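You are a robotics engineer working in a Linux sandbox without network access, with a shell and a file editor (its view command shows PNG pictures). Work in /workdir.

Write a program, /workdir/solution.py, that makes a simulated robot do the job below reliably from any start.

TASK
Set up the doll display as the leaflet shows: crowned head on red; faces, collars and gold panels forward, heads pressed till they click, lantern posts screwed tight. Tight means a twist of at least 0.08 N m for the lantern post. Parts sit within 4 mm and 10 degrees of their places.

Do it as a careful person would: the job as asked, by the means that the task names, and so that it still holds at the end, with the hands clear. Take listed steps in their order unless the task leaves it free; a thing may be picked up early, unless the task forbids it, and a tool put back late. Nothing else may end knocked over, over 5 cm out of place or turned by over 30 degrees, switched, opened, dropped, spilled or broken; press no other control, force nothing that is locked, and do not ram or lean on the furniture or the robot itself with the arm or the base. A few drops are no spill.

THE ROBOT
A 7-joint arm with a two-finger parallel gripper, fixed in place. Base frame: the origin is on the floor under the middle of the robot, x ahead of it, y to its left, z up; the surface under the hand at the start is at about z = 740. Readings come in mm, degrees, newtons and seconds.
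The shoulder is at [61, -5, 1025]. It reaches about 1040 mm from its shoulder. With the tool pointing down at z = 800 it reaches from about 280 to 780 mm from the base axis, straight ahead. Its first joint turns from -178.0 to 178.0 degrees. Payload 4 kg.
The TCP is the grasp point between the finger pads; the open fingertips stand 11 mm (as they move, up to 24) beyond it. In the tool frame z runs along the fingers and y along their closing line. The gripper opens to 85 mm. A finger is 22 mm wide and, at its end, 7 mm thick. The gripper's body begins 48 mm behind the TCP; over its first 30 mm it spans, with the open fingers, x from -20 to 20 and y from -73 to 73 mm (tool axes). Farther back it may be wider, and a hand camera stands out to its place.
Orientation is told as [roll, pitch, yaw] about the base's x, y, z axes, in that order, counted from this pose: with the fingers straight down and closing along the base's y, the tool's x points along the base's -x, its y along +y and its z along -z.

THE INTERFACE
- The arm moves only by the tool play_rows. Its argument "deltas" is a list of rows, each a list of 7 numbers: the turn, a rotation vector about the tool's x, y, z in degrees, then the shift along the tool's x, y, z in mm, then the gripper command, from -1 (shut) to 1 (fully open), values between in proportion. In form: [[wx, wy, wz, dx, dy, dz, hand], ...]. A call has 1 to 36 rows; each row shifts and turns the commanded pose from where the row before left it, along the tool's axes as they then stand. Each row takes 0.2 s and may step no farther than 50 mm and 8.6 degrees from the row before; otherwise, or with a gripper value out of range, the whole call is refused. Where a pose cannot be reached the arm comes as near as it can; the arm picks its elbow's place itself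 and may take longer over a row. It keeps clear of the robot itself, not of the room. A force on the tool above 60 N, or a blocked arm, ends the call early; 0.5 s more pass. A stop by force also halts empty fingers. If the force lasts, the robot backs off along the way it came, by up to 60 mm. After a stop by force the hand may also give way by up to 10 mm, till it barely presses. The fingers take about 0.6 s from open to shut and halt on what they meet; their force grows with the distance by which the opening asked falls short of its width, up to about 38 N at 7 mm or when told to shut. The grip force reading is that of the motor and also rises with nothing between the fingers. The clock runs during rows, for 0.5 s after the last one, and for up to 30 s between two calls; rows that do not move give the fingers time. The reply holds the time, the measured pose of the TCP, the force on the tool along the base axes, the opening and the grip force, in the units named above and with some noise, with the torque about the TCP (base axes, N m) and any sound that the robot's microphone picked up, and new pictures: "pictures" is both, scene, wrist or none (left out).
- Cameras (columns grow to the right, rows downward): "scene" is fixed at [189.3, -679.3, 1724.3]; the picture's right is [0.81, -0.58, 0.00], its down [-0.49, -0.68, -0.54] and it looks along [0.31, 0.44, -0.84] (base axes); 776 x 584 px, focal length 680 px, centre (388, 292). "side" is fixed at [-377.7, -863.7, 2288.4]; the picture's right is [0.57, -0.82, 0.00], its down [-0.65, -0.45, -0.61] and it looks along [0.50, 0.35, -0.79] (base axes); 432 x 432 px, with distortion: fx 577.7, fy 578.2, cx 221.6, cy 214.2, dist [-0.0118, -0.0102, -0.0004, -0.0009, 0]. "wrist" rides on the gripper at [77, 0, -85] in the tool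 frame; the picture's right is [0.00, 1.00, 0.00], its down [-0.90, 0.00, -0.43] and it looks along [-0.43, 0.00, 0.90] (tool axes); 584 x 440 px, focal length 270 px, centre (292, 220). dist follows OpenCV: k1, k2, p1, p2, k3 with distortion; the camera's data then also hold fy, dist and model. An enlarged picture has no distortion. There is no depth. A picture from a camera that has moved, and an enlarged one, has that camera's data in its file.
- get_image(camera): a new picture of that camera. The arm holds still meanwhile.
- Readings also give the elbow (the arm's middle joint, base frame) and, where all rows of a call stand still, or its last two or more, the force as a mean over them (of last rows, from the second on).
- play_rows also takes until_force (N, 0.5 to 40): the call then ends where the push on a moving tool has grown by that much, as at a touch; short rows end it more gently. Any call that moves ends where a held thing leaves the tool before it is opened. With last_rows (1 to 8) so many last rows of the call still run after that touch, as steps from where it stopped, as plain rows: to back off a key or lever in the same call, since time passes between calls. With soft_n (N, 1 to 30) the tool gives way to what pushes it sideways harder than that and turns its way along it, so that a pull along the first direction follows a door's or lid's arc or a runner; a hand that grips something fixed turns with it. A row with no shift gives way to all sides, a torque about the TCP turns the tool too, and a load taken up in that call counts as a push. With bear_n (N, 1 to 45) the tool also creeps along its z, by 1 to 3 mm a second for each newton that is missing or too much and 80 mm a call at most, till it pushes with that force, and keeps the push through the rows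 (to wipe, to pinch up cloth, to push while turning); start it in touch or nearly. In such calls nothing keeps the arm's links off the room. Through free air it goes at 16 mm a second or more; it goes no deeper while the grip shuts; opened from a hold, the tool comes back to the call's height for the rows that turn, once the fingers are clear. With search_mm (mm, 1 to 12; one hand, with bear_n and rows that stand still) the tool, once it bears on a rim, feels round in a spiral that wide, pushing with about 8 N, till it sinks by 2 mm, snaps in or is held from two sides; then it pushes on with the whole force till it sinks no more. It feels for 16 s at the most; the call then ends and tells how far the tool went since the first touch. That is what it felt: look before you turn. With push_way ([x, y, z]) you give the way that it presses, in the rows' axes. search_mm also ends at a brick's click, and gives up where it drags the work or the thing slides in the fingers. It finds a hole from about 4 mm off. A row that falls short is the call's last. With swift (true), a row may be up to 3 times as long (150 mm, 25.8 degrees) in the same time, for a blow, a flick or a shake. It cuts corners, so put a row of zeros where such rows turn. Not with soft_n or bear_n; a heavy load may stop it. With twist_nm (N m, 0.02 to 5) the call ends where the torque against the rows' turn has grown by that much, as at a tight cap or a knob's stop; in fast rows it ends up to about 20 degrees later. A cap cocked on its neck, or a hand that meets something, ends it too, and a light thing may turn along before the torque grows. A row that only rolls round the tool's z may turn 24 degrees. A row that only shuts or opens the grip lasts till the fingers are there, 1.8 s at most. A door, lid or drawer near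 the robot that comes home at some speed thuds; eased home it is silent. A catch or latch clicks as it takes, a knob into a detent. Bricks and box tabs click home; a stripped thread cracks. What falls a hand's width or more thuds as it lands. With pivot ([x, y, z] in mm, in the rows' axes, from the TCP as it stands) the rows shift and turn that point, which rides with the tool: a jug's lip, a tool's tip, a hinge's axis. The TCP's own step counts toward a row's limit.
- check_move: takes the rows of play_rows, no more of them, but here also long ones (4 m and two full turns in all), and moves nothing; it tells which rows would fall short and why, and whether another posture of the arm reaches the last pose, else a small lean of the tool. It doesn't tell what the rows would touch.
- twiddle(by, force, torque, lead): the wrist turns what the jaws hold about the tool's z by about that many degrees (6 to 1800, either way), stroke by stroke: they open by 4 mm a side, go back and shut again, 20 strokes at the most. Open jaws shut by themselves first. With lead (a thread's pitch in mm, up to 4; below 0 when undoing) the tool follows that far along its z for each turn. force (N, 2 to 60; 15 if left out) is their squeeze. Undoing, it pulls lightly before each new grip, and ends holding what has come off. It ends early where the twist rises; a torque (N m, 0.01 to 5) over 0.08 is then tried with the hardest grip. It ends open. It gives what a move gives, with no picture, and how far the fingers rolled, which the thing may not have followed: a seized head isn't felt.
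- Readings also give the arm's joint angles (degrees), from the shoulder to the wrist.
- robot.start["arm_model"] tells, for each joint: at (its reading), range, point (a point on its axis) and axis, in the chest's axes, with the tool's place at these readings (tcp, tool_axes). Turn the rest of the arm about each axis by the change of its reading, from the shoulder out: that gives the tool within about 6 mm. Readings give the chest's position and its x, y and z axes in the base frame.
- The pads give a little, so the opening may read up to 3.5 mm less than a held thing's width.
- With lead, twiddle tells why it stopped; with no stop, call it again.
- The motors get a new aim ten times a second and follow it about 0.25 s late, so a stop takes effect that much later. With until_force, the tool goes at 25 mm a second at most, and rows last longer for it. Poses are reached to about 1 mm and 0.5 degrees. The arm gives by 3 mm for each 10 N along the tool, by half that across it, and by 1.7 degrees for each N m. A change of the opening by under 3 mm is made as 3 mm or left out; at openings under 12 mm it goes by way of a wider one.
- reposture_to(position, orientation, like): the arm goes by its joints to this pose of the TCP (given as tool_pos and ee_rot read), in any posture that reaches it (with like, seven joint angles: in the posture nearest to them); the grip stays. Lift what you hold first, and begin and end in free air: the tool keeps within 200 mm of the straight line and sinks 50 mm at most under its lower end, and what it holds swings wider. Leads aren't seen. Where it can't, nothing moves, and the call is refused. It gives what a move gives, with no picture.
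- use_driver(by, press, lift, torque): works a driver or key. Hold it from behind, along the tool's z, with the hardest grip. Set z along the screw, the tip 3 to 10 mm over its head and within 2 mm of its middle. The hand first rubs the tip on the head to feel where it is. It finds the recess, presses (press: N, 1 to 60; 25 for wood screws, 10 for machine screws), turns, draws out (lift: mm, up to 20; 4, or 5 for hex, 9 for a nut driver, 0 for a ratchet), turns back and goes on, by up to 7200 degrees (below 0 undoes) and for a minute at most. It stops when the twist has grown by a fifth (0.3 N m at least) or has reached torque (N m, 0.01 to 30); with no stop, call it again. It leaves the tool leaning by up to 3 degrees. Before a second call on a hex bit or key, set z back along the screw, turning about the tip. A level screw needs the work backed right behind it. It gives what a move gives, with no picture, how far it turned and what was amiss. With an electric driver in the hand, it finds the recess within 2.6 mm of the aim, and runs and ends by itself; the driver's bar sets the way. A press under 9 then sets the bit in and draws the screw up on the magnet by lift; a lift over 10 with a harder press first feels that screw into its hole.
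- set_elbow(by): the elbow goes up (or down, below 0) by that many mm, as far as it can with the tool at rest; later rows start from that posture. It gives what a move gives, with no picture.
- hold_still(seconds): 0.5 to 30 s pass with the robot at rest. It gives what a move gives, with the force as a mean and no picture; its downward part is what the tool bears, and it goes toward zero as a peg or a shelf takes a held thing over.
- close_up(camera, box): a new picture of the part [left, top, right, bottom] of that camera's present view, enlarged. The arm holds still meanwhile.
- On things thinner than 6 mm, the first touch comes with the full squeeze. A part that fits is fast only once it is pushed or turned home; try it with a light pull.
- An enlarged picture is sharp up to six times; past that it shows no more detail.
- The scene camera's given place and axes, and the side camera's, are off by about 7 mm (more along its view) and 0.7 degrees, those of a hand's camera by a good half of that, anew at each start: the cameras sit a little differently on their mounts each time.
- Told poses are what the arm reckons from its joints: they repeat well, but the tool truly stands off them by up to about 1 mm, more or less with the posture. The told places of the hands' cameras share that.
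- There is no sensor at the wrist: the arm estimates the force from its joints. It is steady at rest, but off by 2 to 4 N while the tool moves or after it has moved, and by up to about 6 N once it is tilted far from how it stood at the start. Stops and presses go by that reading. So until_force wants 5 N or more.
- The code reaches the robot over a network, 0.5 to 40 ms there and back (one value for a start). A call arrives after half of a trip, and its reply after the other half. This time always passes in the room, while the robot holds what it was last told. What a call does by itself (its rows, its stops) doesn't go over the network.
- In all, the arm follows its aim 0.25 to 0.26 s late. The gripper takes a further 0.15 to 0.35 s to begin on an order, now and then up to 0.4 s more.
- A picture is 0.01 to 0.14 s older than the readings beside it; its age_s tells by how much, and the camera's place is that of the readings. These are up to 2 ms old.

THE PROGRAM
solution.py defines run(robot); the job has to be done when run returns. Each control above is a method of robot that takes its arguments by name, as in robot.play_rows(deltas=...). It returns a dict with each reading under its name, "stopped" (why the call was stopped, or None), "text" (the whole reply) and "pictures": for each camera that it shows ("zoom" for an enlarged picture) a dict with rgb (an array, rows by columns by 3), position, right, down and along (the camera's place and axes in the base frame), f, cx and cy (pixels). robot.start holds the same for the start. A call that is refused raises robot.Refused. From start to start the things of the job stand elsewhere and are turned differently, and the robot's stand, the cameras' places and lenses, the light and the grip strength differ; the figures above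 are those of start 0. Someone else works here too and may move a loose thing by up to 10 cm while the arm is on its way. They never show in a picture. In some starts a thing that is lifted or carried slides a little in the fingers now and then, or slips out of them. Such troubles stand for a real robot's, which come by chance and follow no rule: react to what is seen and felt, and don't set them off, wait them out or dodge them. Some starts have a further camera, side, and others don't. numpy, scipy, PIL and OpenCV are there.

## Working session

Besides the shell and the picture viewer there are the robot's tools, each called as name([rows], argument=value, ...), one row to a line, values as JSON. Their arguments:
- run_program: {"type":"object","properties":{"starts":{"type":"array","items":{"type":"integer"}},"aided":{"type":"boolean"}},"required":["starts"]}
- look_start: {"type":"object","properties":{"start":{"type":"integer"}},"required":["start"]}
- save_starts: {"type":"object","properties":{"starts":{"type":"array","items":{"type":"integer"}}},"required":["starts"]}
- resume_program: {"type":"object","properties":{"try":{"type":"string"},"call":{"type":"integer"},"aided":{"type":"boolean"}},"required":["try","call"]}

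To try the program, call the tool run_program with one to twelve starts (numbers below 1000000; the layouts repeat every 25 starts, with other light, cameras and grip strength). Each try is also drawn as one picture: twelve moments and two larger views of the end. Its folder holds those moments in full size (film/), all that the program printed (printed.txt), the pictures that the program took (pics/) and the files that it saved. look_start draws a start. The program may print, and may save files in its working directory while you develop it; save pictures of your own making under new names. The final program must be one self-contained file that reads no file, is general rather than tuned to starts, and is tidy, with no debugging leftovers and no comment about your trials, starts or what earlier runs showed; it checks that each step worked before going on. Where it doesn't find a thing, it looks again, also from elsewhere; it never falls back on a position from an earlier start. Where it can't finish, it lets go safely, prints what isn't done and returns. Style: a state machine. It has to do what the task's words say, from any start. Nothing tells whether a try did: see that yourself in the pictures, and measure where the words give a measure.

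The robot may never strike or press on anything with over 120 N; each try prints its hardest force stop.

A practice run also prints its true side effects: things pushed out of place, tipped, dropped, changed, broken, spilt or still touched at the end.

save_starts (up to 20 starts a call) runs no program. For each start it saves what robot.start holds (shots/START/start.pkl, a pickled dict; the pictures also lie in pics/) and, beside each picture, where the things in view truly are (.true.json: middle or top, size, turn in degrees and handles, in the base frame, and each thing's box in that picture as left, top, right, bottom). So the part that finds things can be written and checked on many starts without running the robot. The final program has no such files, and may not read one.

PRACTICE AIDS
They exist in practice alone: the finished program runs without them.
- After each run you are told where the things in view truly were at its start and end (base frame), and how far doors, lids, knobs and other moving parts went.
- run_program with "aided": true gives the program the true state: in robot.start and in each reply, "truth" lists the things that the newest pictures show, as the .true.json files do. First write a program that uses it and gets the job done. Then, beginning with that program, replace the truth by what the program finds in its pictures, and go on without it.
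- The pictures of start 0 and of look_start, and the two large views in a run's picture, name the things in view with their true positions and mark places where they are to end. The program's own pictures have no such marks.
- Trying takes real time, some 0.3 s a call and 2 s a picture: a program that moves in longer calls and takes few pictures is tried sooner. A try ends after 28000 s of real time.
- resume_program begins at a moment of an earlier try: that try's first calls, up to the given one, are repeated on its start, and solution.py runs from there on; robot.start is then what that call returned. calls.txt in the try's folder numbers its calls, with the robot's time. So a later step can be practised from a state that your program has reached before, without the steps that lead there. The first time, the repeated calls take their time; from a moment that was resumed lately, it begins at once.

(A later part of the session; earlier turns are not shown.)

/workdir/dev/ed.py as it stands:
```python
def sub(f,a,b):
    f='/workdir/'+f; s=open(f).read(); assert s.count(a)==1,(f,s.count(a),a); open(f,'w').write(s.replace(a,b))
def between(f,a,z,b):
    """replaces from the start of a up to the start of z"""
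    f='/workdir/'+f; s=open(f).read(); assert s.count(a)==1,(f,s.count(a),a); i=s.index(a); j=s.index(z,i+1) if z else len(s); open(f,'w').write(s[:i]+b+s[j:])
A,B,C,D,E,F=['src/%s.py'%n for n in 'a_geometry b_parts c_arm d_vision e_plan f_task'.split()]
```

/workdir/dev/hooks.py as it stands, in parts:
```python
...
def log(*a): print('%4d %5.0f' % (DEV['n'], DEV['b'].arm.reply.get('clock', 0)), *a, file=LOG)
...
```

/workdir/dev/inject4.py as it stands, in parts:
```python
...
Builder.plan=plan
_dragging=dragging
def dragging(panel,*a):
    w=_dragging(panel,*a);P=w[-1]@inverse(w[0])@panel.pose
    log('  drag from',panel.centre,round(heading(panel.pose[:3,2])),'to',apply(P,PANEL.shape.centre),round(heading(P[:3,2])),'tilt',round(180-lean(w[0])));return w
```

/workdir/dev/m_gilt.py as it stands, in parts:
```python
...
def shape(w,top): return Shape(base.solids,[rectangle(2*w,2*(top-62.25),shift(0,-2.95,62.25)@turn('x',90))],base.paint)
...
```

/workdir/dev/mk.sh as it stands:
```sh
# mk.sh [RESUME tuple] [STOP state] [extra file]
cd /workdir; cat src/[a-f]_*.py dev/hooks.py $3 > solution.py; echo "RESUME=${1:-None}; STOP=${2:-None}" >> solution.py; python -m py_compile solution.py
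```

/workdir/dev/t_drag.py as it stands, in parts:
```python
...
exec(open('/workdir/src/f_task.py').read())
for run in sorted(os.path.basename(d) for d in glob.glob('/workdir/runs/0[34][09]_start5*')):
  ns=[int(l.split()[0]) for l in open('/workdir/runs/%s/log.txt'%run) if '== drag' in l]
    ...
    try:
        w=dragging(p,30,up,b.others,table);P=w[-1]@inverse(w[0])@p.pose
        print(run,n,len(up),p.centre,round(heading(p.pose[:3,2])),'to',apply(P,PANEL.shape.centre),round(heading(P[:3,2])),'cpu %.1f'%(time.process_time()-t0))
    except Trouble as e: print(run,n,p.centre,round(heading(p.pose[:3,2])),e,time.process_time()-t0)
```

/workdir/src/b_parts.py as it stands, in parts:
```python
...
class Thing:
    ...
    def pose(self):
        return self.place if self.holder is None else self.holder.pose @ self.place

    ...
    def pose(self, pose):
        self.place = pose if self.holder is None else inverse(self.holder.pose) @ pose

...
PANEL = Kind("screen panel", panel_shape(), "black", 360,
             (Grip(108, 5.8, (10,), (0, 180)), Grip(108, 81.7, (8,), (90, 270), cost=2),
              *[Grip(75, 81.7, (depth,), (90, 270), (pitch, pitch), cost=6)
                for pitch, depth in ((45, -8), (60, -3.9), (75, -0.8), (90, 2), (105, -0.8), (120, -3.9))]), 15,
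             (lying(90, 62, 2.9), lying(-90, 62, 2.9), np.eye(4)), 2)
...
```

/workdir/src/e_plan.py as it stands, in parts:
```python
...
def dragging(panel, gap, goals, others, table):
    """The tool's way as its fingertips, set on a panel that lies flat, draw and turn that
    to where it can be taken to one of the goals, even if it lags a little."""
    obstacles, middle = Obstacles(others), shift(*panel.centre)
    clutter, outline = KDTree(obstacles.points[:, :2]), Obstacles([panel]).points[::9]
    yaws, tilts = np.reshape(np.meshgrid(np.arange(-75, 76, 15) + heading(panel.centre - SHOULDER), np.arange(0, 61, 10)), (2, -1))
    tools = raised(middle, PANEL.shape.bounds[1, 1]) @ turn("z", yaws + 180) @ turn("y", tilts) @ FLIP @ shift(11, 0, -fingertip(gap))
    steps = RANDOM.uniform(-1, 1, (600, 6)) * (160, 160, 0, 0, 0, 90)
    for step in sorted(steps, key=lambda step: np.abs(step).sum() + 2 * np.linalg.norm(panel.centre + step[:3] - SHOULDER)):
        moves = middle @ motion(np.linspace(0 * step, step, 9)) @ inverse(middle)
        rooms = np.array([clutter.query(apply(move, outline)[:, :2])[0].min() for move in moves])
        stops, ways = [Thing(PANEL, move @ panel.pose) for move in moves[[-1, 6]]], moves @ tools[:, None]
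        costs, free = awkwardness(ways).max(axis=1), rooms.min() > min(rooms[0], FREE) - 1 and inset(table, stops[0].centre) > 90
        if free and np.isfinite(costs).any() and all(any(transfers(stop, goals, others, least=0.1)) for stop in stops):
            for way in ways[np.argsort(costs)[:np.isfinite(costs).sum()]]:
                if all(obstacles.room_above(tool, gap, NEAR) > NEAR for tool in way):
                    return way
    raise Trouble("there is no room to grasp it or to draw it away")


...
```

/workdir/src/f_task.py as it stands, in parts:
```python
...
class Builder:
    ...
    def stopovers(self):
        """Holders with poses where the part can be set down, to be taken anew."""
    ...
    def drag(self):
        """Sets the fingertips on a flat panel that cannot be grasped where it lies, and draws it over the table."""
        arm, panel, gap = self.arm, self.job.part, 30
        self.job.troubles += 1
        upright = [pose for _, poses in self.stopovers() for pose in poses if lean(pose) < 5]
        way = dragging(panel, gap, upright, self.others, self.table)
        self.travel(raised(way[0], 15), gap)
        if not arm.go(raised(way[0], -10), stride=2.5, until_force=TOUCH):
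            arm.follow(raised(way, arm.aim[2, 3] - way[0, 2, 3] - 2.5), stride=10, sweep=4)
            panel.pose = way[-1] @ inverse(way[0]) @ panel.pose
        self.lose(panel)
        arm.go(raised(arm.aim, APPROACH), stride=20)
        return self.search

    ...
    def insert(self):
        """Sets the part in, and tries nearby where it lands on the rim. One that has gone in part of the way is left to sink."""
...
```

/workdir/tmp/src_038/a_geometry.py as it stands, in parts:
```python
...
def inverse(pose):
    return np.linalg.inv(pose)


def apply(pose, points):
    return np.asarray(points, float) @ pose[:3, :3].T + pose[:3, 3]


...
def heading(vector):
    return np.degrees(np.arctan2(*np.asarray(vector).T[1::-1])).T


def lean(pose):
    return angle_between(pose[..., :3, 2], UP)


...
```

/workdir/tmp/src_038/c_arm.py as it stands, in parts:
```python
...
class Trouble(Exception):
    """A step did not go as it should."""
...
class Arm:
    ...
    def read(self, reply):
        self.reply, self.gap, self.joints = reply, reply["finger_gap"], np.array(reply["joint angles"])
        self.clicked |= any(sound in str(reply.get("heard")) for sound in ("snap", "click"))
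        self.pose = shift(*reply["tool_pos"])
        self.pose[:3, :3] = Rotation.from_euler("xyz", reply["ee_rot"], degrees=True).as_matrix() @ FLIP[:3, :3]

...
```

```bash
cd /workdir; python - <<'EOF'
import sys; sys.path.insert(0,'dev')
from ed import *
sub(E,'''                    return way
    raise Trouble("there is no room to grasp it or to draw it away")
''','''                    yield way
''')
sub(E,'''"""The tool's way as its fingertips,''','''"""The tool's ways as its fingertips,''')
sub(F,'''        upright = [pose for _, poses in self.stopovers() for pose in poses if lean(pose) < 5]
        way = dragging(panel, gap, upright, self.others, self.table)
''','''        stopovers = [pose for _, poses in self.stopovers() for pose in poses]
        upright = [pose for pose in stopovers if lean(pose) < 5]
        way = next((way for goals in (upright, stopovers) for way in dragging(panel, gap, goals, self.others, self.table)), None)
        if way is None:
            raise Trouble("there is no room to grasp it or to draw it away")
''')
s=open('dev/t_drag.py').read()
s=s.replace("w=dragging(p,30,up,b.others,table);","al=[pose for _, poses in b.stopovers() for pose in poses];w=next(w for g in (up,al) for w in dragging(p,30,g,b.others,table));").replace("except Trouble","except StopIteration").replace("0[34][09]_start5*","039_start513")
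open('dev/t_drag.py','w').write(s)
s=open('dev/inject4.py').read()
i=s.index('_dragging=dragging')
s=s[:i]+'''_dragging=dragging
def dragging(panel,*a):
  for w in _dragging(panel,*a):
    P=w[-1]@inverse(w[0])@panel.pose
    log('  drag from',panel.centre,round(heading(panel.pose[:3,2])),'to',apply(P,PANEL.shape.centre),round(heading(P[:3,2])),'tilt',round(180-lean(w[0])));yield w
'''
open('dev/inject4.py','w').write(s)
EOF
cd dev; timeout 550 python t_drag.py; grep -n dragging *.py | head
```

```text
039_start513 216 30 [860.74 113.17 742.35] -5 to [780.35 125.72 742.35] 0 cpu 9.6
039_start513 236 30 [806.12 101.26 742.63] -5 to [790.29 113.2  742.63] 3 cpu 7.7
039_start513 255 30 [806.06 101.08 742.22] -5 to [795.57  94.35 742.22] -7 cpu 7.4
039_start513 276 [806.47 101.25 742.  ] -5  14.315725912000001
inject4.py:30:_dragging=dragging
inject4.py:31:def dragging(panel,*a):
inject4.py:32:  for w in _dragging(panel,*a):
t_drag.py:18:        al=[pose for _, poses in b.stopovers() for pose in poses];w=next(w for g in (up,al) for w in dragging(p,30,g,b.others,table));P=w[-1]@inverse(w[0])@p.pose
```

```bash
cd /workdir; bash dev/mk.sh; rm -rf tmp/src_041; cp -r src tmp/src_041
```

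```text
(no output)
```

run_program(starts=[249,250,251,253,254,256,259,261,262,264,268,270])

```text
start 249: the program ran to its end; ended at 1229 s after 763 calls; force stops 0; side effects: none; picture: runs/041_start249/film.png
truly, at the start (base frame, mm): doll plinth middle [774.0, -9.0, 768.0], turned 89.0 degrees; screen panel middle [586.0, 249.0, 806.0], turned -92.0 degrees; screen panel middle [636.0, 247.0, 806.0], turned -92.0 degrees; screen panel middle [685.0, 245.0, 806.0], turned -92.0 degrees; rush mat middle [547.0, 120.0, 747.0], turned 6.0 degrees; blue doll body middle [478.0, 35.0, 761.0], turned 169.0 degrees; tree tub middle [736.0, -467.0, 753.0], turned 2.0 degrees; green toy tree middle [472.0, -312.0, 775.0], turned 37.0 degrees; lantern globe middle [626.0, 66.0, 757.0], turned -92.0 degrees; rush mat middle [477.0, 204.0, 747.0], turned -43.0 degrees; red doll body middle [545.0, -47.0, 761.0], turned 13.0 degrees; tree tub middle [438.0, -121.0, 753.0], turned 163.0 degrees; pink toy tree middle [631.0, -11.0, 775.0], turned 71.0 degrees; lantern globe middle [536.0, -131.0, 757.0], turned -116.0 degrees; capped doll head middle [632.0, -157.0, 754.0], turned -119.0 degrees; lantern post middle [553.0, -243.0, 752.0], turned -81.0 degrees
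truly, at the end (base frame, mm): doll plinth middle [774.0, -8.0, 768.0], turned 88.0 degrees; screen panel middle [715.0, -95.0, 826.0], turned 108.0 degrees; screen panel middle [702.0, -5.0, 826.0], turned 88.0 degrees; screen panel middle [720.0, 81.0, 826.0], turned 68.0 degrees; rush mat middle [764.0, -49.0, 771.0], turned -91.0 degrees; blue doll body middle [764.0, -50.0, 799.0], turned 86.0 degrees; tree tub middle [831.0, -92.0, 777.0], turned 30.0 degrees; green toy tree middle [831.0, -91.0, 809.0], turned 154.0 degrees; lantern globe middle [778.0, -142.0, 845.0], turned -51.0 degrees; rush mat middle [767.0, 34.0, 771.0], turned 88.0 degrees; red doll body middle [767.0, 34.0, 799.0], turned 89.0 degrees; tree tub middle [837.0, 72.0, 777.0], turned -77.0 degrees; pink toy tree middle [837.0, 72.0, 809.0], turned 115.0 degrees; lantern globe middle [786.0, 125.0, 845.0], turned -163.0 degrees; capped doll head middle [764.0, -50.0, 840.0], turned 88.0 degrees; lantern post middle [786.0, 125.0, 806.0], turned -106.0 degrees
the capped head has been moved
The display is set up.

start 250: the program ran to its end; ended at 847 s after 529 calls; force stops 0; side effects: none; picture: runs/041_start250/film.png
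truly, at the start (base frame, mm): doll plinth middle [561.0, -25.0, 768.0], turned -93.0 degrees; screen panel middle [524.0, 215.0, 806.0], turned -91.0 degrees; screen panel middle [574.0, 215.0, 806.0], turned -91.0 degrees; screen panel middle [624.0, 214.0, 806.0], turned -91.0 degrees; rush mat middle [399.0, -148.0, 747.0], turned -124.0 degrees; blue doll body middle [461.0, 369.0, 761.0], turned -107.0 degrees; tree tub middle [471.0, -246.0, 753.0], turned -126.0 degrees; green toy tree middle [642.0, -446.0, 775.0], turned 40.0 degrees; lantern globe middle [743.0, -135.0, 757.0], turned 59.0 degrees; rush mat middle [373.0, 174.0, 747.0], turned -149.0 degrees; red doll body middle [612.0, 368.0, 761.0], turned -112.0 degrees; tree tub middle [379.0, -289.0, 753.0], turned -85.0 degrees; pink toy tree middle [413.0, -52.0, 775.0], turned 61.0 degrees; lantern globe middle [341.0, -32.0, 757.0], turned -2.0 degrees; capped doll head middle [447.0, -441.0, 754.0], turned 18.0 degrees; lantern post middle [643.0, -355.0, 752.0], turned 171.0 degrees
truly, at the end (base frame, mm): doll plinth middle [561.0, -24.0, 768.0], turned -94.0 degrees; screen panel middle [611.0, -116.0, 826.0], turned -113.0 degrees; screen panel middle [633.0, -29.0, 826.0], turned -94.0 degrees; screen panel middle [623.0, 61.0, 826.0], turned -74.0 degrees; rush mat middle [572.0, 18.0, 771.0], turned -94.0 degrees; blue doll body middle [572.0, 18.0, 799.0], turned -94.0 degrees; tree tub middle [506.0, 62.0, 777.0], turned -87.0 degrees; green toy tree middle [506.0, 63.0, 809.0], turned 155.0 degrees; lantern globe middle [561.0, 110.0, 845.0], turned 81.0 degrees; rush mat middle [566.0, -66.0, 771.0], turned 86.0 degrees; red doll body middle [566.0, -67.0, 799.0], turned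 -94.0 degrees; tree tub middle [496.0, -102.0, 777.0], turned -52.0 degrees; pink toy tree middle [496.0, -102.0, 809.0], turned 54.0 degrees; lantern globe middle [544.0, -156.0, 845.0], turned 43.0 degrees; capped doll head middle [572.0, 18.0, 840.0], turned -93.0 degrees; lantern post middle [562.0, 109.0, 806.0], turned -65.0 degrees
The display is set up.

start 251: the program ran to its end; ended at 784 s after 507 calls; force stops 0; side effects: none; picture: runs/041_start251/film.png
truly, at the start (base frame, mm): doll plinth middle [582.0, 120.0, 768.0], turned -89.0 degrees; screen panel middle [660.0, 386.0, 806.0], turned -106.0 degrees; screen panel middle [708.0, 373.0, 806.0], turned -106.0 degrees; screen panel middle [756.0, 359.0, 806.0], turned -106.0 degrees; rush mat middle [518.0, 449.0, 747.0], turned -138.0 degrees; blue doll body middle [469.0, 357.0, 761.0], turned -150.0 degrees; tree tub middle [442.0, 119.0, 753.0], turned 95.0 degrees; green toy tree middle [464.0, -340.0, 775.0], turned 54.0 degrees; lantern globe middle [362.0, -47.0, 757.0], turned 1.0 degrees; rush mat middle [383.0, 254.0, 747.0], turned 30.0 degrees; red doll body middle [350.0, 355.0, 761.0], turned -130.0 degrees; tree tub middle [434.0, -178.0, 753.0], turned -170.0 degrees; pink toy tree middle [640.0, -247.0, 775.0], turned 126.0 degrees; lantern globe middle [439.0, -113.0, 757.0], turned 149.0 degrees; capped doll head middle [726.0, 119.0, 754.0], turned 80.0 degrees; lantern post middle [555.0, -293.0, 752.0], turned -80.0 degrees
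truly, at the end (base frame, mm): doll plinth middle [581.0, 120.0, 768.0], turned -89.0 degrees; screen panel middle [638.0, 32.0, 826.0], turned -110.0 degrees; screen panel middle [653.0, 120.0, 826.0], turned -90.0 degrees; screen panel middle [636.0, 209.0, 826.0], turned -70.0 degrees; rush mat middle [589.0, 162.0, 771.0], turned -90.0 degrees; blue doll body middle [589.0, 162.0, 799.0], turned -89.0 degrees; tree tub middle [522.0, 37.0, 777.0], turned 87.0 degrees; green toy tree middle [520.0, 202.0, 809.0], turned 124.0 degrees; lantern globe middle [575.0, -13.0, 845.0], turned 36.0 degrees; rush mat middle [590.0, 78.0, 771.0], turned 91.0 degrees; red doll body middle [589.0, 78.0, 799.0], turned -90.0 degrees; tree tub middle [520.0, 201.0, 777.0], turned -113.0 degrees; pink toy tree middle [522.0, 37.0, 809.0], turned 159.0 degrees; lantern globe middle [572.0, 253.0, 845.0], turned -169.0 degrees; capped doll head middle [589.0, 163.0, 840.0], turned -89.0 degrees; lantern post middle [572.0, 253.0, 806.0], turned 113.0 degrees
The display is set up.

start 253: the program ran to its end; ended at 861 s after 525 calls; force stops 0; side effects: none; picture: runs/041_start253/film.png
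truly, at the start (base frame, mm): doll plinth middle [412.0, 379.0, 768.0], turned -44.0 degrees; screen panel middle [199.0, 545.0, 806.0], turned -23.0 degrees; screen panel middle [218.0, 591.0, 806.0], turned -23.0 degrees; screen panel middle [237.0, 637.0, 806.0], turned -23.0 degrees; rush mat middle [538.0, 615.0, 747.0], turned 108.0 degrees; blue doll body middle [254.0, 310.0, 761.0], turned 166.0 degrees; tree tub middle [604.0, -41.0, 753.0], turned 4.0 degrees; green toy tree middle [709.0, 116.0, 775.0], turned 100.0 degrees; lantern globe middle [494.0, 37.0, 757.0], turned -153.0 degrees; rush mat middle [57.0, 557.0, 747.0], turned 45.0 degrees; red doll body middle [185.0, 404.0, 761.0], turned 122.0 degrees; tree tub middle [336.0, 141.0, 753.0], turned 73.0 degrees; pink toy tree middle [646.0, 338.0, 775.0], turned -167.0 degrees; lantern globe middle [285.0, 218.0, 757.0], turned -78.0 degrees; capped doll head middle [509.0, 183.0, 754.0], turned 111.0 degrees; lantern post middle [401.0, 195.0, 752.0], turned 163.0 degrees
truly, at the end (base frame, mm): doll plinth middle [412.0, 378.0, 768.0], turned -44.0 degrees; screen panel middle [514.0, 356.0, 826.0], turned -64.0 degrees; screen panel middle [462.0, 429.0, 826.0], turned -44.0 degrees; screen panel middle [389.0, 481.0, 827.0], turned -24.0 degrees; rush mat middle [387.0, 413.0, 771.0], turned 136.0 degrees; blue doll body middle [387.0, 412.0, 799.0], turned -44.0 degrees; tree tub middle [311.0, 391.0, 777.0], turned 76.0 degrees; green toy tree middle [312.0, 391.0, 809.0], turned 153.0 degrees; lantern globe middle [310.0, 464.0, 845.0], turned -95.0 degrees; rush mat middle [447.0, 355.0, 771.0], turned -44.0 degrees; red doll body middle [447.0, 355.0, 799.0], turned -44.0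 degrees; tree tub middle [429.0, 278.0, 777.0], turned 89.0 degrees; pink toy tree middle [430.0, 278.0, 809.0], turned -154.0 degrees; lantern globe middle [502.0, 279.0, 845.0], turned -123.0 degrees; capped doll head middle [387.0, 413.0, 840.0], turned -44.0 degrees; lantern post middle [310.0, 464.0, 806.0], turned -44.0 degrees
tub: the fingers did not close on it as they should
The display is set up.

start 254: the program ran to its end; ended at 911 s after 587 calls; force stops 0; side effects: none; picture: runs/041_start254/film.png
truly, at the start (base frame, mm): doll plinth middle [605.0, 120.0, 768.0], turned -90.0 degrees; screen panel middle [560.0, 356.0, 806.0], turned -83.0 degrees; screen panel middle [610.0, 362.0, 806.0], turned -83.0 degrees; screen panel middle [660.0, 367.0, 806.0], turned -83.0 degrees; rush mat middle [459.0, 201.0, 747.0], turned -12.0 degrees; blue doll body middle [412.0, 472.0, 761.0], turned -85.0 degrees; tree tub middle [374.0, -99.0, 753.0], turned -82.0 degrees; green toy tree middle [768.0, 2.0, 775.0], turned -60.0 degrees; lantern globe middle [763.0, -141.0, 757.0], turned 91.0 degrees; rush mat middle [530.0, 498.0, 747.0], turned 177.0 degrees; red doll body middle [660.0, 487.0, 761.0], turned -91.0 degrees; tree tub middle [453.0, -117.0, 753.0], turned -105.0 degrees; pink toy tree middle [754.0, 216.0, 775.0], turned -105.0 degrees; lantern globe middle [417.0, -18.0, 757.0], turned -134.0 degrees; capped doll head middle [506.0, -293.0, 754.0], turned 170.0 degrees; lantern post middle [633.0, -232.0, 752.0], turned -15.0 degrees
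truly, at the end (base frame, mm): doll plinth middle [604.0, 120.0, 768.0], turned -90.0 degrees; screen panel middle [660.0, 31.0, 826.0], turned -110.0 degrees; screen panel middle [676.0, 119.0, 826.0], turned -90.0 degrees; screen panel middle [661.0, 208.0, 826.0], turned -70.0 degrees; rush mat middle [613.0, 77.0, 771.0], turned 90.0 degrees; blue doll body middle [612.0, 161.0, 799.0], turned -90.0 degrees; tree tub middle [545.0, 38.0, 777.0], turned -58.0 degrees; green toy tree middle [545.0, 202.0, 809.0], turned 19.0 degrees; lantern globe middle [597.0, 253.0, 845.0], turned 158.0 degrees; rush mat middle [613.0, 162.0, 771.0], turned -90.0 degrees; red doll body middle [612.0, 78.0, 799.0], turned -90.0 degrees; tree tub middle [545.0, 202.0, 777.0], turned -67.0 degrees; pink toy tree middle [545.0, 38.0, 809.0], turned -155.0 degrees; lantern globe middle [596.0, -13.0, 845.0], turned -171.0 degrees; capped doll head middle [612.0, 161.0, 840.0], turned -88.0 degrees; lantern post middle [597.0, 253.0, 806.0], turned -156.0 degrees
the lantern post has been moved
mat: it slipped out of the fingers
The display is set up.

start 256: the program ran to its end; ended at 1283 s after 901 calls; force stops 0; side effects: hd tree1 on the floor; picture: runs/041_start256/film.png
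truly, at the start (base frame, mm): doll plinth middle [695.0, 178.0, 768.0], turned -168.0 degrees; screen panel middle [537.0, 401.0, 806.0], turned -87.0 degrees; screen panel middle [587.0, 403.0, 806.0], turned -87.0 degrees; screen panel middle [637.0, 405.0, 806.0], turned -87.0 degrees; rush mat middle [811.0, 412.0, 747.0], turned 119.0 degrees; blue doll body middle [696.0, 512.0, 761.0], turned 177.0 degrees; tree tub middle [570.0, -257.0, 753.0], turned 17.0 degrees; green toy tree middle [678.0, -251.0, 775.0], turned 96.0 degrees; lantern globe middle [438.0, -86.0, 757.0], turned -128.0 degrees; rush mat middle [429.0, 468.0, 747.0], turned 28.0 degrees; red doll body middle [648.0, 0.0, 761.0], turned -155.0 degrees; tree tub middle [518.0, -102.0, 753.0], turned -129.0 degrees; pink toy tree middle [385.0, 70.0, 775.0], turned -177.0 degrees; lantern globe middle [470.0, -322.0, 757.0], turned -151.0 degrees; capped doll head middle [482.0, 18.0, 754.0], turned 67.0 degrees; lantern post middle [504.0, -216.0, 752.0], turned -83.0 degrees
truly, at the end (base frame, mm): doll plinth middle [694.0, 178.0, 768.0], turned -168.0 degrees; screen panel middle [537.0, 401.0, 806.0], turned -87.0 degrees; screen panel middle [587.0, 403.0, 806.0], turned -87.0 degrees; screen panel middle [637.0, 405.0, 806.0], turned -87.0 degrees; rush mat middle [737.0, 179.0, 771.0], turned -168.0 degrees; blue doll body middle [737.0, 180.0, 799.0], turned -168.0 degrees; tree tub middle [762.0, 254.0, 777.0], turned 4.0 degrees; green toy tree middle [678.0, -251.0, 775.0], turned 96.0 degrees; lantern globe middle [438.0, -86.0, 757.0], turned -128.0 degrees; rush mat middle [654.0, 162.0, 771.0], turned 12.0 degrees; red doll body middle [655.0, 162.0, 799.0], turned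 -168.0 degrees; tree tub middle [601.0, 220.0, 777.0], turned -93.0 degrees; pink toy tree middle [424.0, 352.0, 15.0], turned 154.0 degrees; lantern globe middle [470.0, -322.0, 757.0], turned -151.0 degrees; capped doll head middle [177.0, 36.0, 59.0], turned 133.0 degrees; lantern post middle [823.0, 214.0, 806.0], turned 142.0 degrees
capped head: it slipped out of the fingers
capped head: it or the plinth was not found
capped head: it or the plinth was not found
capped head: it or the plinth was not found
capped head: it or the plinth was not found
capped head: it or the plinth was not found
capped head: it or the plinth was not found
capped head: it or the plinth was not found
capped head: it or the plinth was not found
capped head: it or the plinth was not found
Not done: capped head, crowned head, lantern globe, lantern globe, green tree, pink tree, screen panel, screen panel, screen panel

start 259: the program ran to its end; ended at 831 s after 535 calls; force stops 0; side effects: none; picture: runs/041_start259/film.png
truly, at the start (base frame, mm): doll plinth middle [549.0, 46.0, 768.0], turned -7.0 degrees; screen panel middle [680.0, 279.0, 806.0], turned -96.0 degrees; screen panel middle [730.0, 274.0, 806.0], turned -96.0 degrees; screen panel middle [780.0, 268.0, 806.0], turned -96.0 degrees; rush mat middle [492.0, 270.0, 747.0], turned -49.0 degrees; blue doll body middle [522.0, 421.0, 761.0], turned -154.0 degrees; tree tub middle [744.0, -104.0, 753.0], turned -7.0 degrees; green toy tree middle [759.0, 143.0, 775.0], turned 108.0 degrees; lantern globe middle [395.0, -293.0, 757.0], turned -134.0 degrees; rush mat middle [678.0, 402.0, 747.0], turned 143.0 degrees; red doll body middle [403.0, 228.0, 761.0], turned -97.0 degrees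; tree tub middle [538.0, -108.0, 753.0], turned 102.0 degrees; pink toy tree middle [658.0, -284.0, 775.0], turned 47.0 degrees; lantern globe middle [423.0, -123.0, 757.0], turned 36.0 degrees; capped doll head middle [632.0, -350.0, 754.0], turned 175.0 degrees; lantern post middle [739.0, -293.0, 752.0], turned 44.0 degrees
truly, at the end (base frame, mm): doll plinth middle [548.0, 46.0, 768.0], turned -7.0 degrees; screen panel middle [468.0, 113.0, 826.0], turned 13.0 degrees; screen panel middle [557.0, 120.0, 827.0], turned -7.0 degrees; screen panel middle [643.0, 90.0, 826.0], turned -27.0 degrees; rush mat middle [591.0, 49.0, 771.0], turned -7.0 degrees; blue doll body middle [508.0, 60.0, 799.0], turned -6.0 degrees; tree tub middle [459.0, -2.0, 777.0], turned -7.0 degrees; green toy tree middle [459.0, -2.0, 809.0], turned 172.0 degrees; lantern globe middle [416.0, 56.0, 845.0], turned -88.0 degrees; rush mat middle [508.0, 60.0, 771.0], turned -7.0 degrees; red doll body middle [591.0, 49.0, 799.0], turned -7.0 degrees; tree tub middle [622.0, -24.0, 777.0], turned 116.0 degrees; pink toy tree middle [622.0, -24.0, 809.0], turned 63.0 degrees; lantern globe middle [680.0, 21.0, 845.0], turned -27.0 degrees; capped doll head middle [508.0, 60.0, 840.0], turned -8.0 degrees; lantern post middle [415.0, 56.0, 806.0], turned -75.0 degrees
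The display is set up.

start 261: the program ran to its end; ended at 828 s after 530 calls; force stops 0; side effects: none; picture: runs/041_start261/film.png
truly, at the start (base frame, mm): doll plinth middle [605.0, -30.0, 768.0], turned -90.0 degrees; screen panel middle [555.0, 266.0, 806.0], turned -111.0 degrees; screen panel middle [601.0, 248.0, 806.0], turned -111.0 degrees; screen panel middle [648.0, 230.0, 806.0], turned -111.0 degrees; rush mat middle [448.0, 302.0, 747.0], turned 42.0 degrees; blue doll body middle [522.0, 442.0, 761.0], turned -144.0 degrees; tree tub middle [758.0, -110.0, 753.0], turned -92.0 degrees; green toy tree middle [384.0, -335.0, 775.0], turned 150.0 degrees; lantern globe middle [478.0, -461.0, 757.0], turned 87.0 degrees; rush mat middle [455.0, 85.0, 747.0], turned 50.0 degrees; red doll body middle [422.0, -19.0, 761.0], turned -143.0 degrees; tree tub middle [476.0, -325.0, 753.0], turned -99.0 degrees; pink toy tree middle [785.0, 9.0, 775.0], turned 7.0 degrees; lantern globe middle [472.0, -258.0, 757.0], turned -44.0 degrees; capped doll head middle [375.0, -264.0, 754.0], turned -19.0 degrees; lantern post middle [754.0, -400.0, 752.0], turned -90.0 degrees
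truly, at the end (base frame, mm): doll plinth middle [605.0, -30.0, 768.0], turned -90.0 degrees; screen panel middle [661.0, 59.0, 826.0], turned -70.0 degrees; screen panel middle [677.0, -30.0, 826.0], turned -90.0 degrees; screen panel middle [660.0, -118.0, 826.0], turned -110.0 degrees; rush mat middle [613.0, 13.0, 771.0], turned 90.0 degrees; blue doll body middle [613.0, 13.0, 799.0], turned -91.0 degrees; tree tub middle [545.0, 53.0, 777.0], turned -81.0 degrees; green toy tree middle [545.0, 53.0, 809.0], turned -154.0 degrees; lantern globe middle [597.0, 103.0, 845.0], turned 141.0 degrees; rush mat middle [613.0, -71.0, 771.0], turned -90.0 degrees; red doll body middle [613.0, -72.0, 799.0], turned -90.0 degrees; tree tub middle [545.0, -112.0, 777.0], turned -71.0 degrees; pink toy tree middle [544.0, -112.0, 809.0], turned -88.0 degrees; lantern globe middle [596.0, -163.0, 845.0], turned -24.0 degrees; capped doll head middle [613.0, 13.0, 840.0], turned -90.0 degrees; lantern post middle [597.0, 103.0, 806.0], turned -93.0 degrees
The display is set up.

start 262: the program ran to its end; ended at 863 s after 529 calls; force stops 0; side effects: none; picture: runs/041_start262/film.png
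truly, at the start (base frame, mm): doll plinth middle [612.0, 32.0, 768.0], turned -89.0 degrees; screen panel middle [458.0, 282.0, 806.0], turned -81.0 degrees; screen panel middle [507.0, 290.0, 806.0], turned -81.0 degrees; screen panel middle [557.0, 297.0, 806.0], turned -81.0 degrees; rush mat middle [442.0, -65.0, 747.0], turned 73.0 degrees; blue doll body middle [778.0, 67.0, 761.0], turned 20.0 degrees; tree tub middle [421.0, 37.0, 753.0], turned 149.0 degrees; green toy tree middle [779.0, -34.0, 775.0], turned -49.0 degrees; lantern globe middle [423.0, -253.0, 757.0], turned 138.0 degrees; rush mat middle [680.0, 255.0, 747.0], turned 133.0 degrees; red doll body middle [539.0, 489.0, 761.0], turned -93.0 degrees; tree tub middle [545.0, -378.0, 753.0], turned 30.0 degrees; pink toy tree middle [751.0, -135.0, 775.0], turned 171.0 degrees; lantern globe middle [498.0, -271.0, 757.0], turned -177.0 degrees; capped doll head middle [726.0, -392.0, 754.0], turned -60.0 degrees; lantern post middle [442.0, -407.0, 752.0], turned -170.0 degrees
truly, at the end (base frame, mm): doll plinth middle [611.0, 32.0, 768.0], turned -89.0 degrees; screen panel middle [669.0, -55.0, 826.0], turned -109.0 degrees; screen panel middle [683.0, 33.0, 826.0], turned -89.0 degrees; screen panel middle [665.0, 122.0, 826.0], turned -69.0 degrees; rush mat middle [621.0, -10.0, 771.0], turned -89.0 degrees; blue doll body middle [619.0, 74.0, 799.0], turned -88.0 degrees; tree tub middle [554.0, -51.0, 777.0], turned 136.0 degrees; green toy tree middle [550.0, 113.0, 809.0], turned 23.0 degrees; lantern globe middle [607.0, -101.0, 845.0], turned 157.0 degrees; rush mat middle [619.0, 74.0, 771.0], turned -89.0 degrees; red doll body middle [620.0, -9.0, 799.0], turned -88.0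 degrees; tree tub middle [550.0, 113.0, 777.0], turned 78.0 degrees; pink toy tree middle [554.0, -51.0, 809.0], turned 179.0 degrees; lantern globe middle [600.0, 165.0, 845.0], turned -134.0 degrees; capped doll head middle [618.0, 74.0, 840.0], turned -88.0 degrees; lantern post middle [607.0, -101.0, 806.0], turned -118.0 degrees
The display is set up.

start 264: the program ran to its end; ended at 1141 s after 766 calls; force stops 0; side effects: none; picture: runs/041_start264/film.png
truly, at the start (base frame, mm): doll plinth middle [734.0, 67.0, 768.0], turned 168.0 degrees; screen panel middle [584.0, 313.0, 806.0], turned -79.0 degrees; screen panel middle [633.0, 323.0, 806.0], turned -79.0 degrees; screen panel middle [682.0, 333.0, 806.0], turned -79.0 degrees; rush mat middle [426.0, 153.0, 747.0], turned -150.0 degrees; blue doll body middle [413.0, 35.0, 761.0], turned -165.0 degrees; tree tub middle [464.0, -229.0, 753.0], turned -5.0 degrees; green toy tree middle [470.0, -296.0, 775.0], turned 32.0 degrees; lantern globe middle [592.0, -294.0, 757.0], turned -60.0 degrees; rush mat middle [777.0, 380.0, 747.0], turned 88.0 degrees; red doll body middle [459.0, 409.0, 761.0], turned 76.0 degrees; tree tub middle [671.0, -315.0, 753.0], turned 59.0 degrees; pink toy tree middle [516.0, -157.0, 775.0], turned -155.0 degrees; lantern globe middle [392.0, -84.0, 757.0], turned -118.0 degrees; capped doll head middle [773.0, -141.0, 754.0], turned 108.0 degrees; lantern post middle [540.0, -397.0, 752.0], turned 163.0 degrees
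truly, at the end (base frame, mm): doll plinth middle [733.0, 67.0, 768.0], turned 168.0 degrees; screen panel middle [635.0, 31.0, 826.0], turned 148.0 degrees; screen panel middle [717.0, -3.0, 826.0], turned 168.0 degrees; screen panel middle [807.0, -6.0, 826.0], turned -172.0 degrees; rush mat middle [690.0, 68.0, 771.0], turned 168.0 degrees; blue doll body middle [772.0, 51.0, 799.0], turned 162.0 degrees; tree tub middle [665.0, 143.0, 777.0], turned 76.0 degrees; green toy tree middle [826.0, 109.0, 809.0], turned 141.0 degrees; lantern globe middle [865.0, 48.0, 845.0], turned -91.0 degrees; rush mat middle [772.0, 50.0, 771.0], turned -12.0 degrees; red doll body middle [690.0, 68.0, 799.0], turned 168.0 degrees; tree tub middle [826.0, 109.0, 777.0], turned 134.0 degrees; pink toy tree middle [666.0, 143.0, 809.0], turned -145.0 degrees; lantern globe middle [604.0, 102.0, 845.0], turned -131.0 degrees; capped doll head middle [772.0, 50.0, 840.0], turned 169.0 degrees; lantern post middle [864.0, 47.0, 806.0], turned -116.0 degrees
capped head: it did not click
capped head: a pose was out of reach
capped head: a pose was out of reach
capped head: a pose was out of reach
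capped head: a pose was out of reach
the lantern globe has been moved
The display is set up.

start 268: the program ran to its end; ended at 780 s after 506 calls; force stops 0; side effects: none; picture: runs/041_start268/film.png
truly, at the start (base frame, mm): doll plinth middle [665.0, -43.0, 768.0], turned -88.0 degrees; screen panel middle [646.0, 258.0, 806.0], turned -81.0 degrees; screen panel middle [695.0, 266.0, 806.0], turned -81.0 degrees; screen panel middle [745.0, 273.0, 806.0], turned -81.0 degrees; rush mat middle [878.0, 11.0, 747.0], turned -148.0 degrees; blue doll body middle [543.0, 332.0, 761.0], turned -10.0 degrees; tree tub middle [830.0, -101.0, 753.0], turned -32.0 degrees; green toy tree middle [468.0, -442.0, 775.0], turned -94.0 degrees; lantern globe middle [426.0, -195.0, 757.0], turned -148.0 degrees; rush mat middle [481.0, 70.0, 747.0], turned 152.0 degrees; red doll body middle [560.0, 243.0, 761.0], turned 78.0 degrees; tree tub middle [557.0, -300.0, 753.0], turned -137.0 degrees; pink toy tree middle [508.0, -177.0, 775.0], turned 128.0 degrees; lantern globe middle [626.0, -469.0, 757.0], turned 144.0 degrees; capped doll head middle [462.0, -36.0, 754.0], turned 37.0 degrees; lantern post middle [533.0, -69.0, 752.0], turned 65.0 degrees
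truly, at the end (base frame, mm): doll plinth middle [664.0, -42.0, 768.0], turned -88.0 degrees; screen panel middle [717.0, 48.0, 826.0], turned -68.0 degrees; screen panel middle [736.0, -40.0, 826.0], turned -88.0 degrees; screen panel middle [723.0, -129.0, 826.0], turned -108.0 degrees; rush mat middle [671.0, 0.0, 771.0], turned -88.0 degrees; blue doll body middle [671.0, 0.0, 799.0], turned -88.0 degrees; tree tub middle [602.0, 38.0, 777.0], turned -84.0 degrees; green toy tree middle [602.0, 38.0, 809.0], turned -43.0 degrees; lantern globe middle [661.0, -175.0, 845.0], turned -132.0 degrees; rush mat middle [674.0, -85.0, 771.0], turned 92.0 degrees; red doll body middle [674.0, -84.0, 799.0], turned -89.0 degrees; tree tub middle [607.0, -126.0, 777.0], turned -115.0 degrees; pink toy tree middle [607.0, -126.0, 809.0], turned 142.0 degrees; lantern globe middle [651.0, 90.0, 845.0], turned 172.0 degrees; capped doll head middle [671.0, 0.0, 840.0], turned -88.0 degrees; lantern post middle [652.0, 90.0, 806.0], turned 136.0 degrees
The display is set up.

start 270: the program ran to its end; ended at 923 s after 585 calls; force stops 0; side effects: none; picture: runs/041_start270/film.png
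truly, at the start (base frame, mm): doll plinth middle [491.0, 375.0, 768.0], turned -43.0 degrees; screen panel middle [279.0, 521.0, 806.0], turned -46.0 degrees; screen panel middle [316.0, 555.0, 806.0], turned -46.0 degrees; screen panel middle [352.0, 590.0, 806.0], turned -46.0 degrees; rush mat middle [423.0, 670.0, 747.0], turned 133.0 degrees; blue doll body middle [138.0, 397.0, 761.0], turned 102.0 degrees; tree tub middle [362.0, 244.0, 753.0], turned 175.0 degrees; green toy tree middle [664.0, -34.0, 775.0], turned 71.0 degrees; lantern globe middle [461.0, 90.0, 757.0], turned 86.0 degrees; rush mat middle [256.0, 391.0, 747.0], turned -112.0 degrees; red doll body middle [330.0, 321.0, 761.0], turned 113.0 degrees; tree tub middle [709.0, 462.0, 753.0], turned -70.0 degrees; pink toy tree middle [738.0, 19.0, 775.0], turned -48.0 degrees; lantern globe middle [446.0, 207.0, 757.0], turned -168.0 degrees; capped doll head middle [607.0, 138.0, 754.0], turned 27.0 degrees; lantern post middle [837.0, 89.0, 752.0], turned -47.0 degrees
truly, at the end (base frame, mm): doll plinth middle [489.0, 374.0, 768.0], turned -44.0 degrees; screen panel middle [463.0, 473.0, 827.0], turned -24.0 degrees; screen panel middle [539.0, 427.0, 826.0], turned -44.0 degrees; screen panel middle [590.0, 352.0, 827.0], turned -64.0 degrees; rush mat middle [464.0, 410.0, 771.0], turned 136.0 degrees; blue doll body middle [464.0, 409.0, 799.0], turned -43.0 degrees; tree tub middle [507.0, 274.0, 777.0], turned 163.0 degrees; green toy tree middle [388.0, 387.0, 809.0], turned 120.0 degrees; lantern globe middle [580.0, 276.0, 845.0], turned 105.0 degrees; rush mat middle [525.0, 351.0, 771.0], turned 136.0 degrees; red doll body middle [525.0, 351.0, 799.0], turned -44.0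 degrees; tree tub middle [388.0, 388.0, 777.0], turned -128.0 degrees; pink toy tree middle [507.0, 274.0, 809.0], turned -25.0 degrees; lantern globe middle [387.0, 460.0, 845.0], turned -147.0 degrees; capped doll head middle [464.0, 409.0, 840.0], turned -39.0 degrees; lantern post middle [388.0, 460.0, 806.0], turned -65.0 degrees
the red body has been moved
lantern post: it slipped out of the fingers
The display is set up.
```

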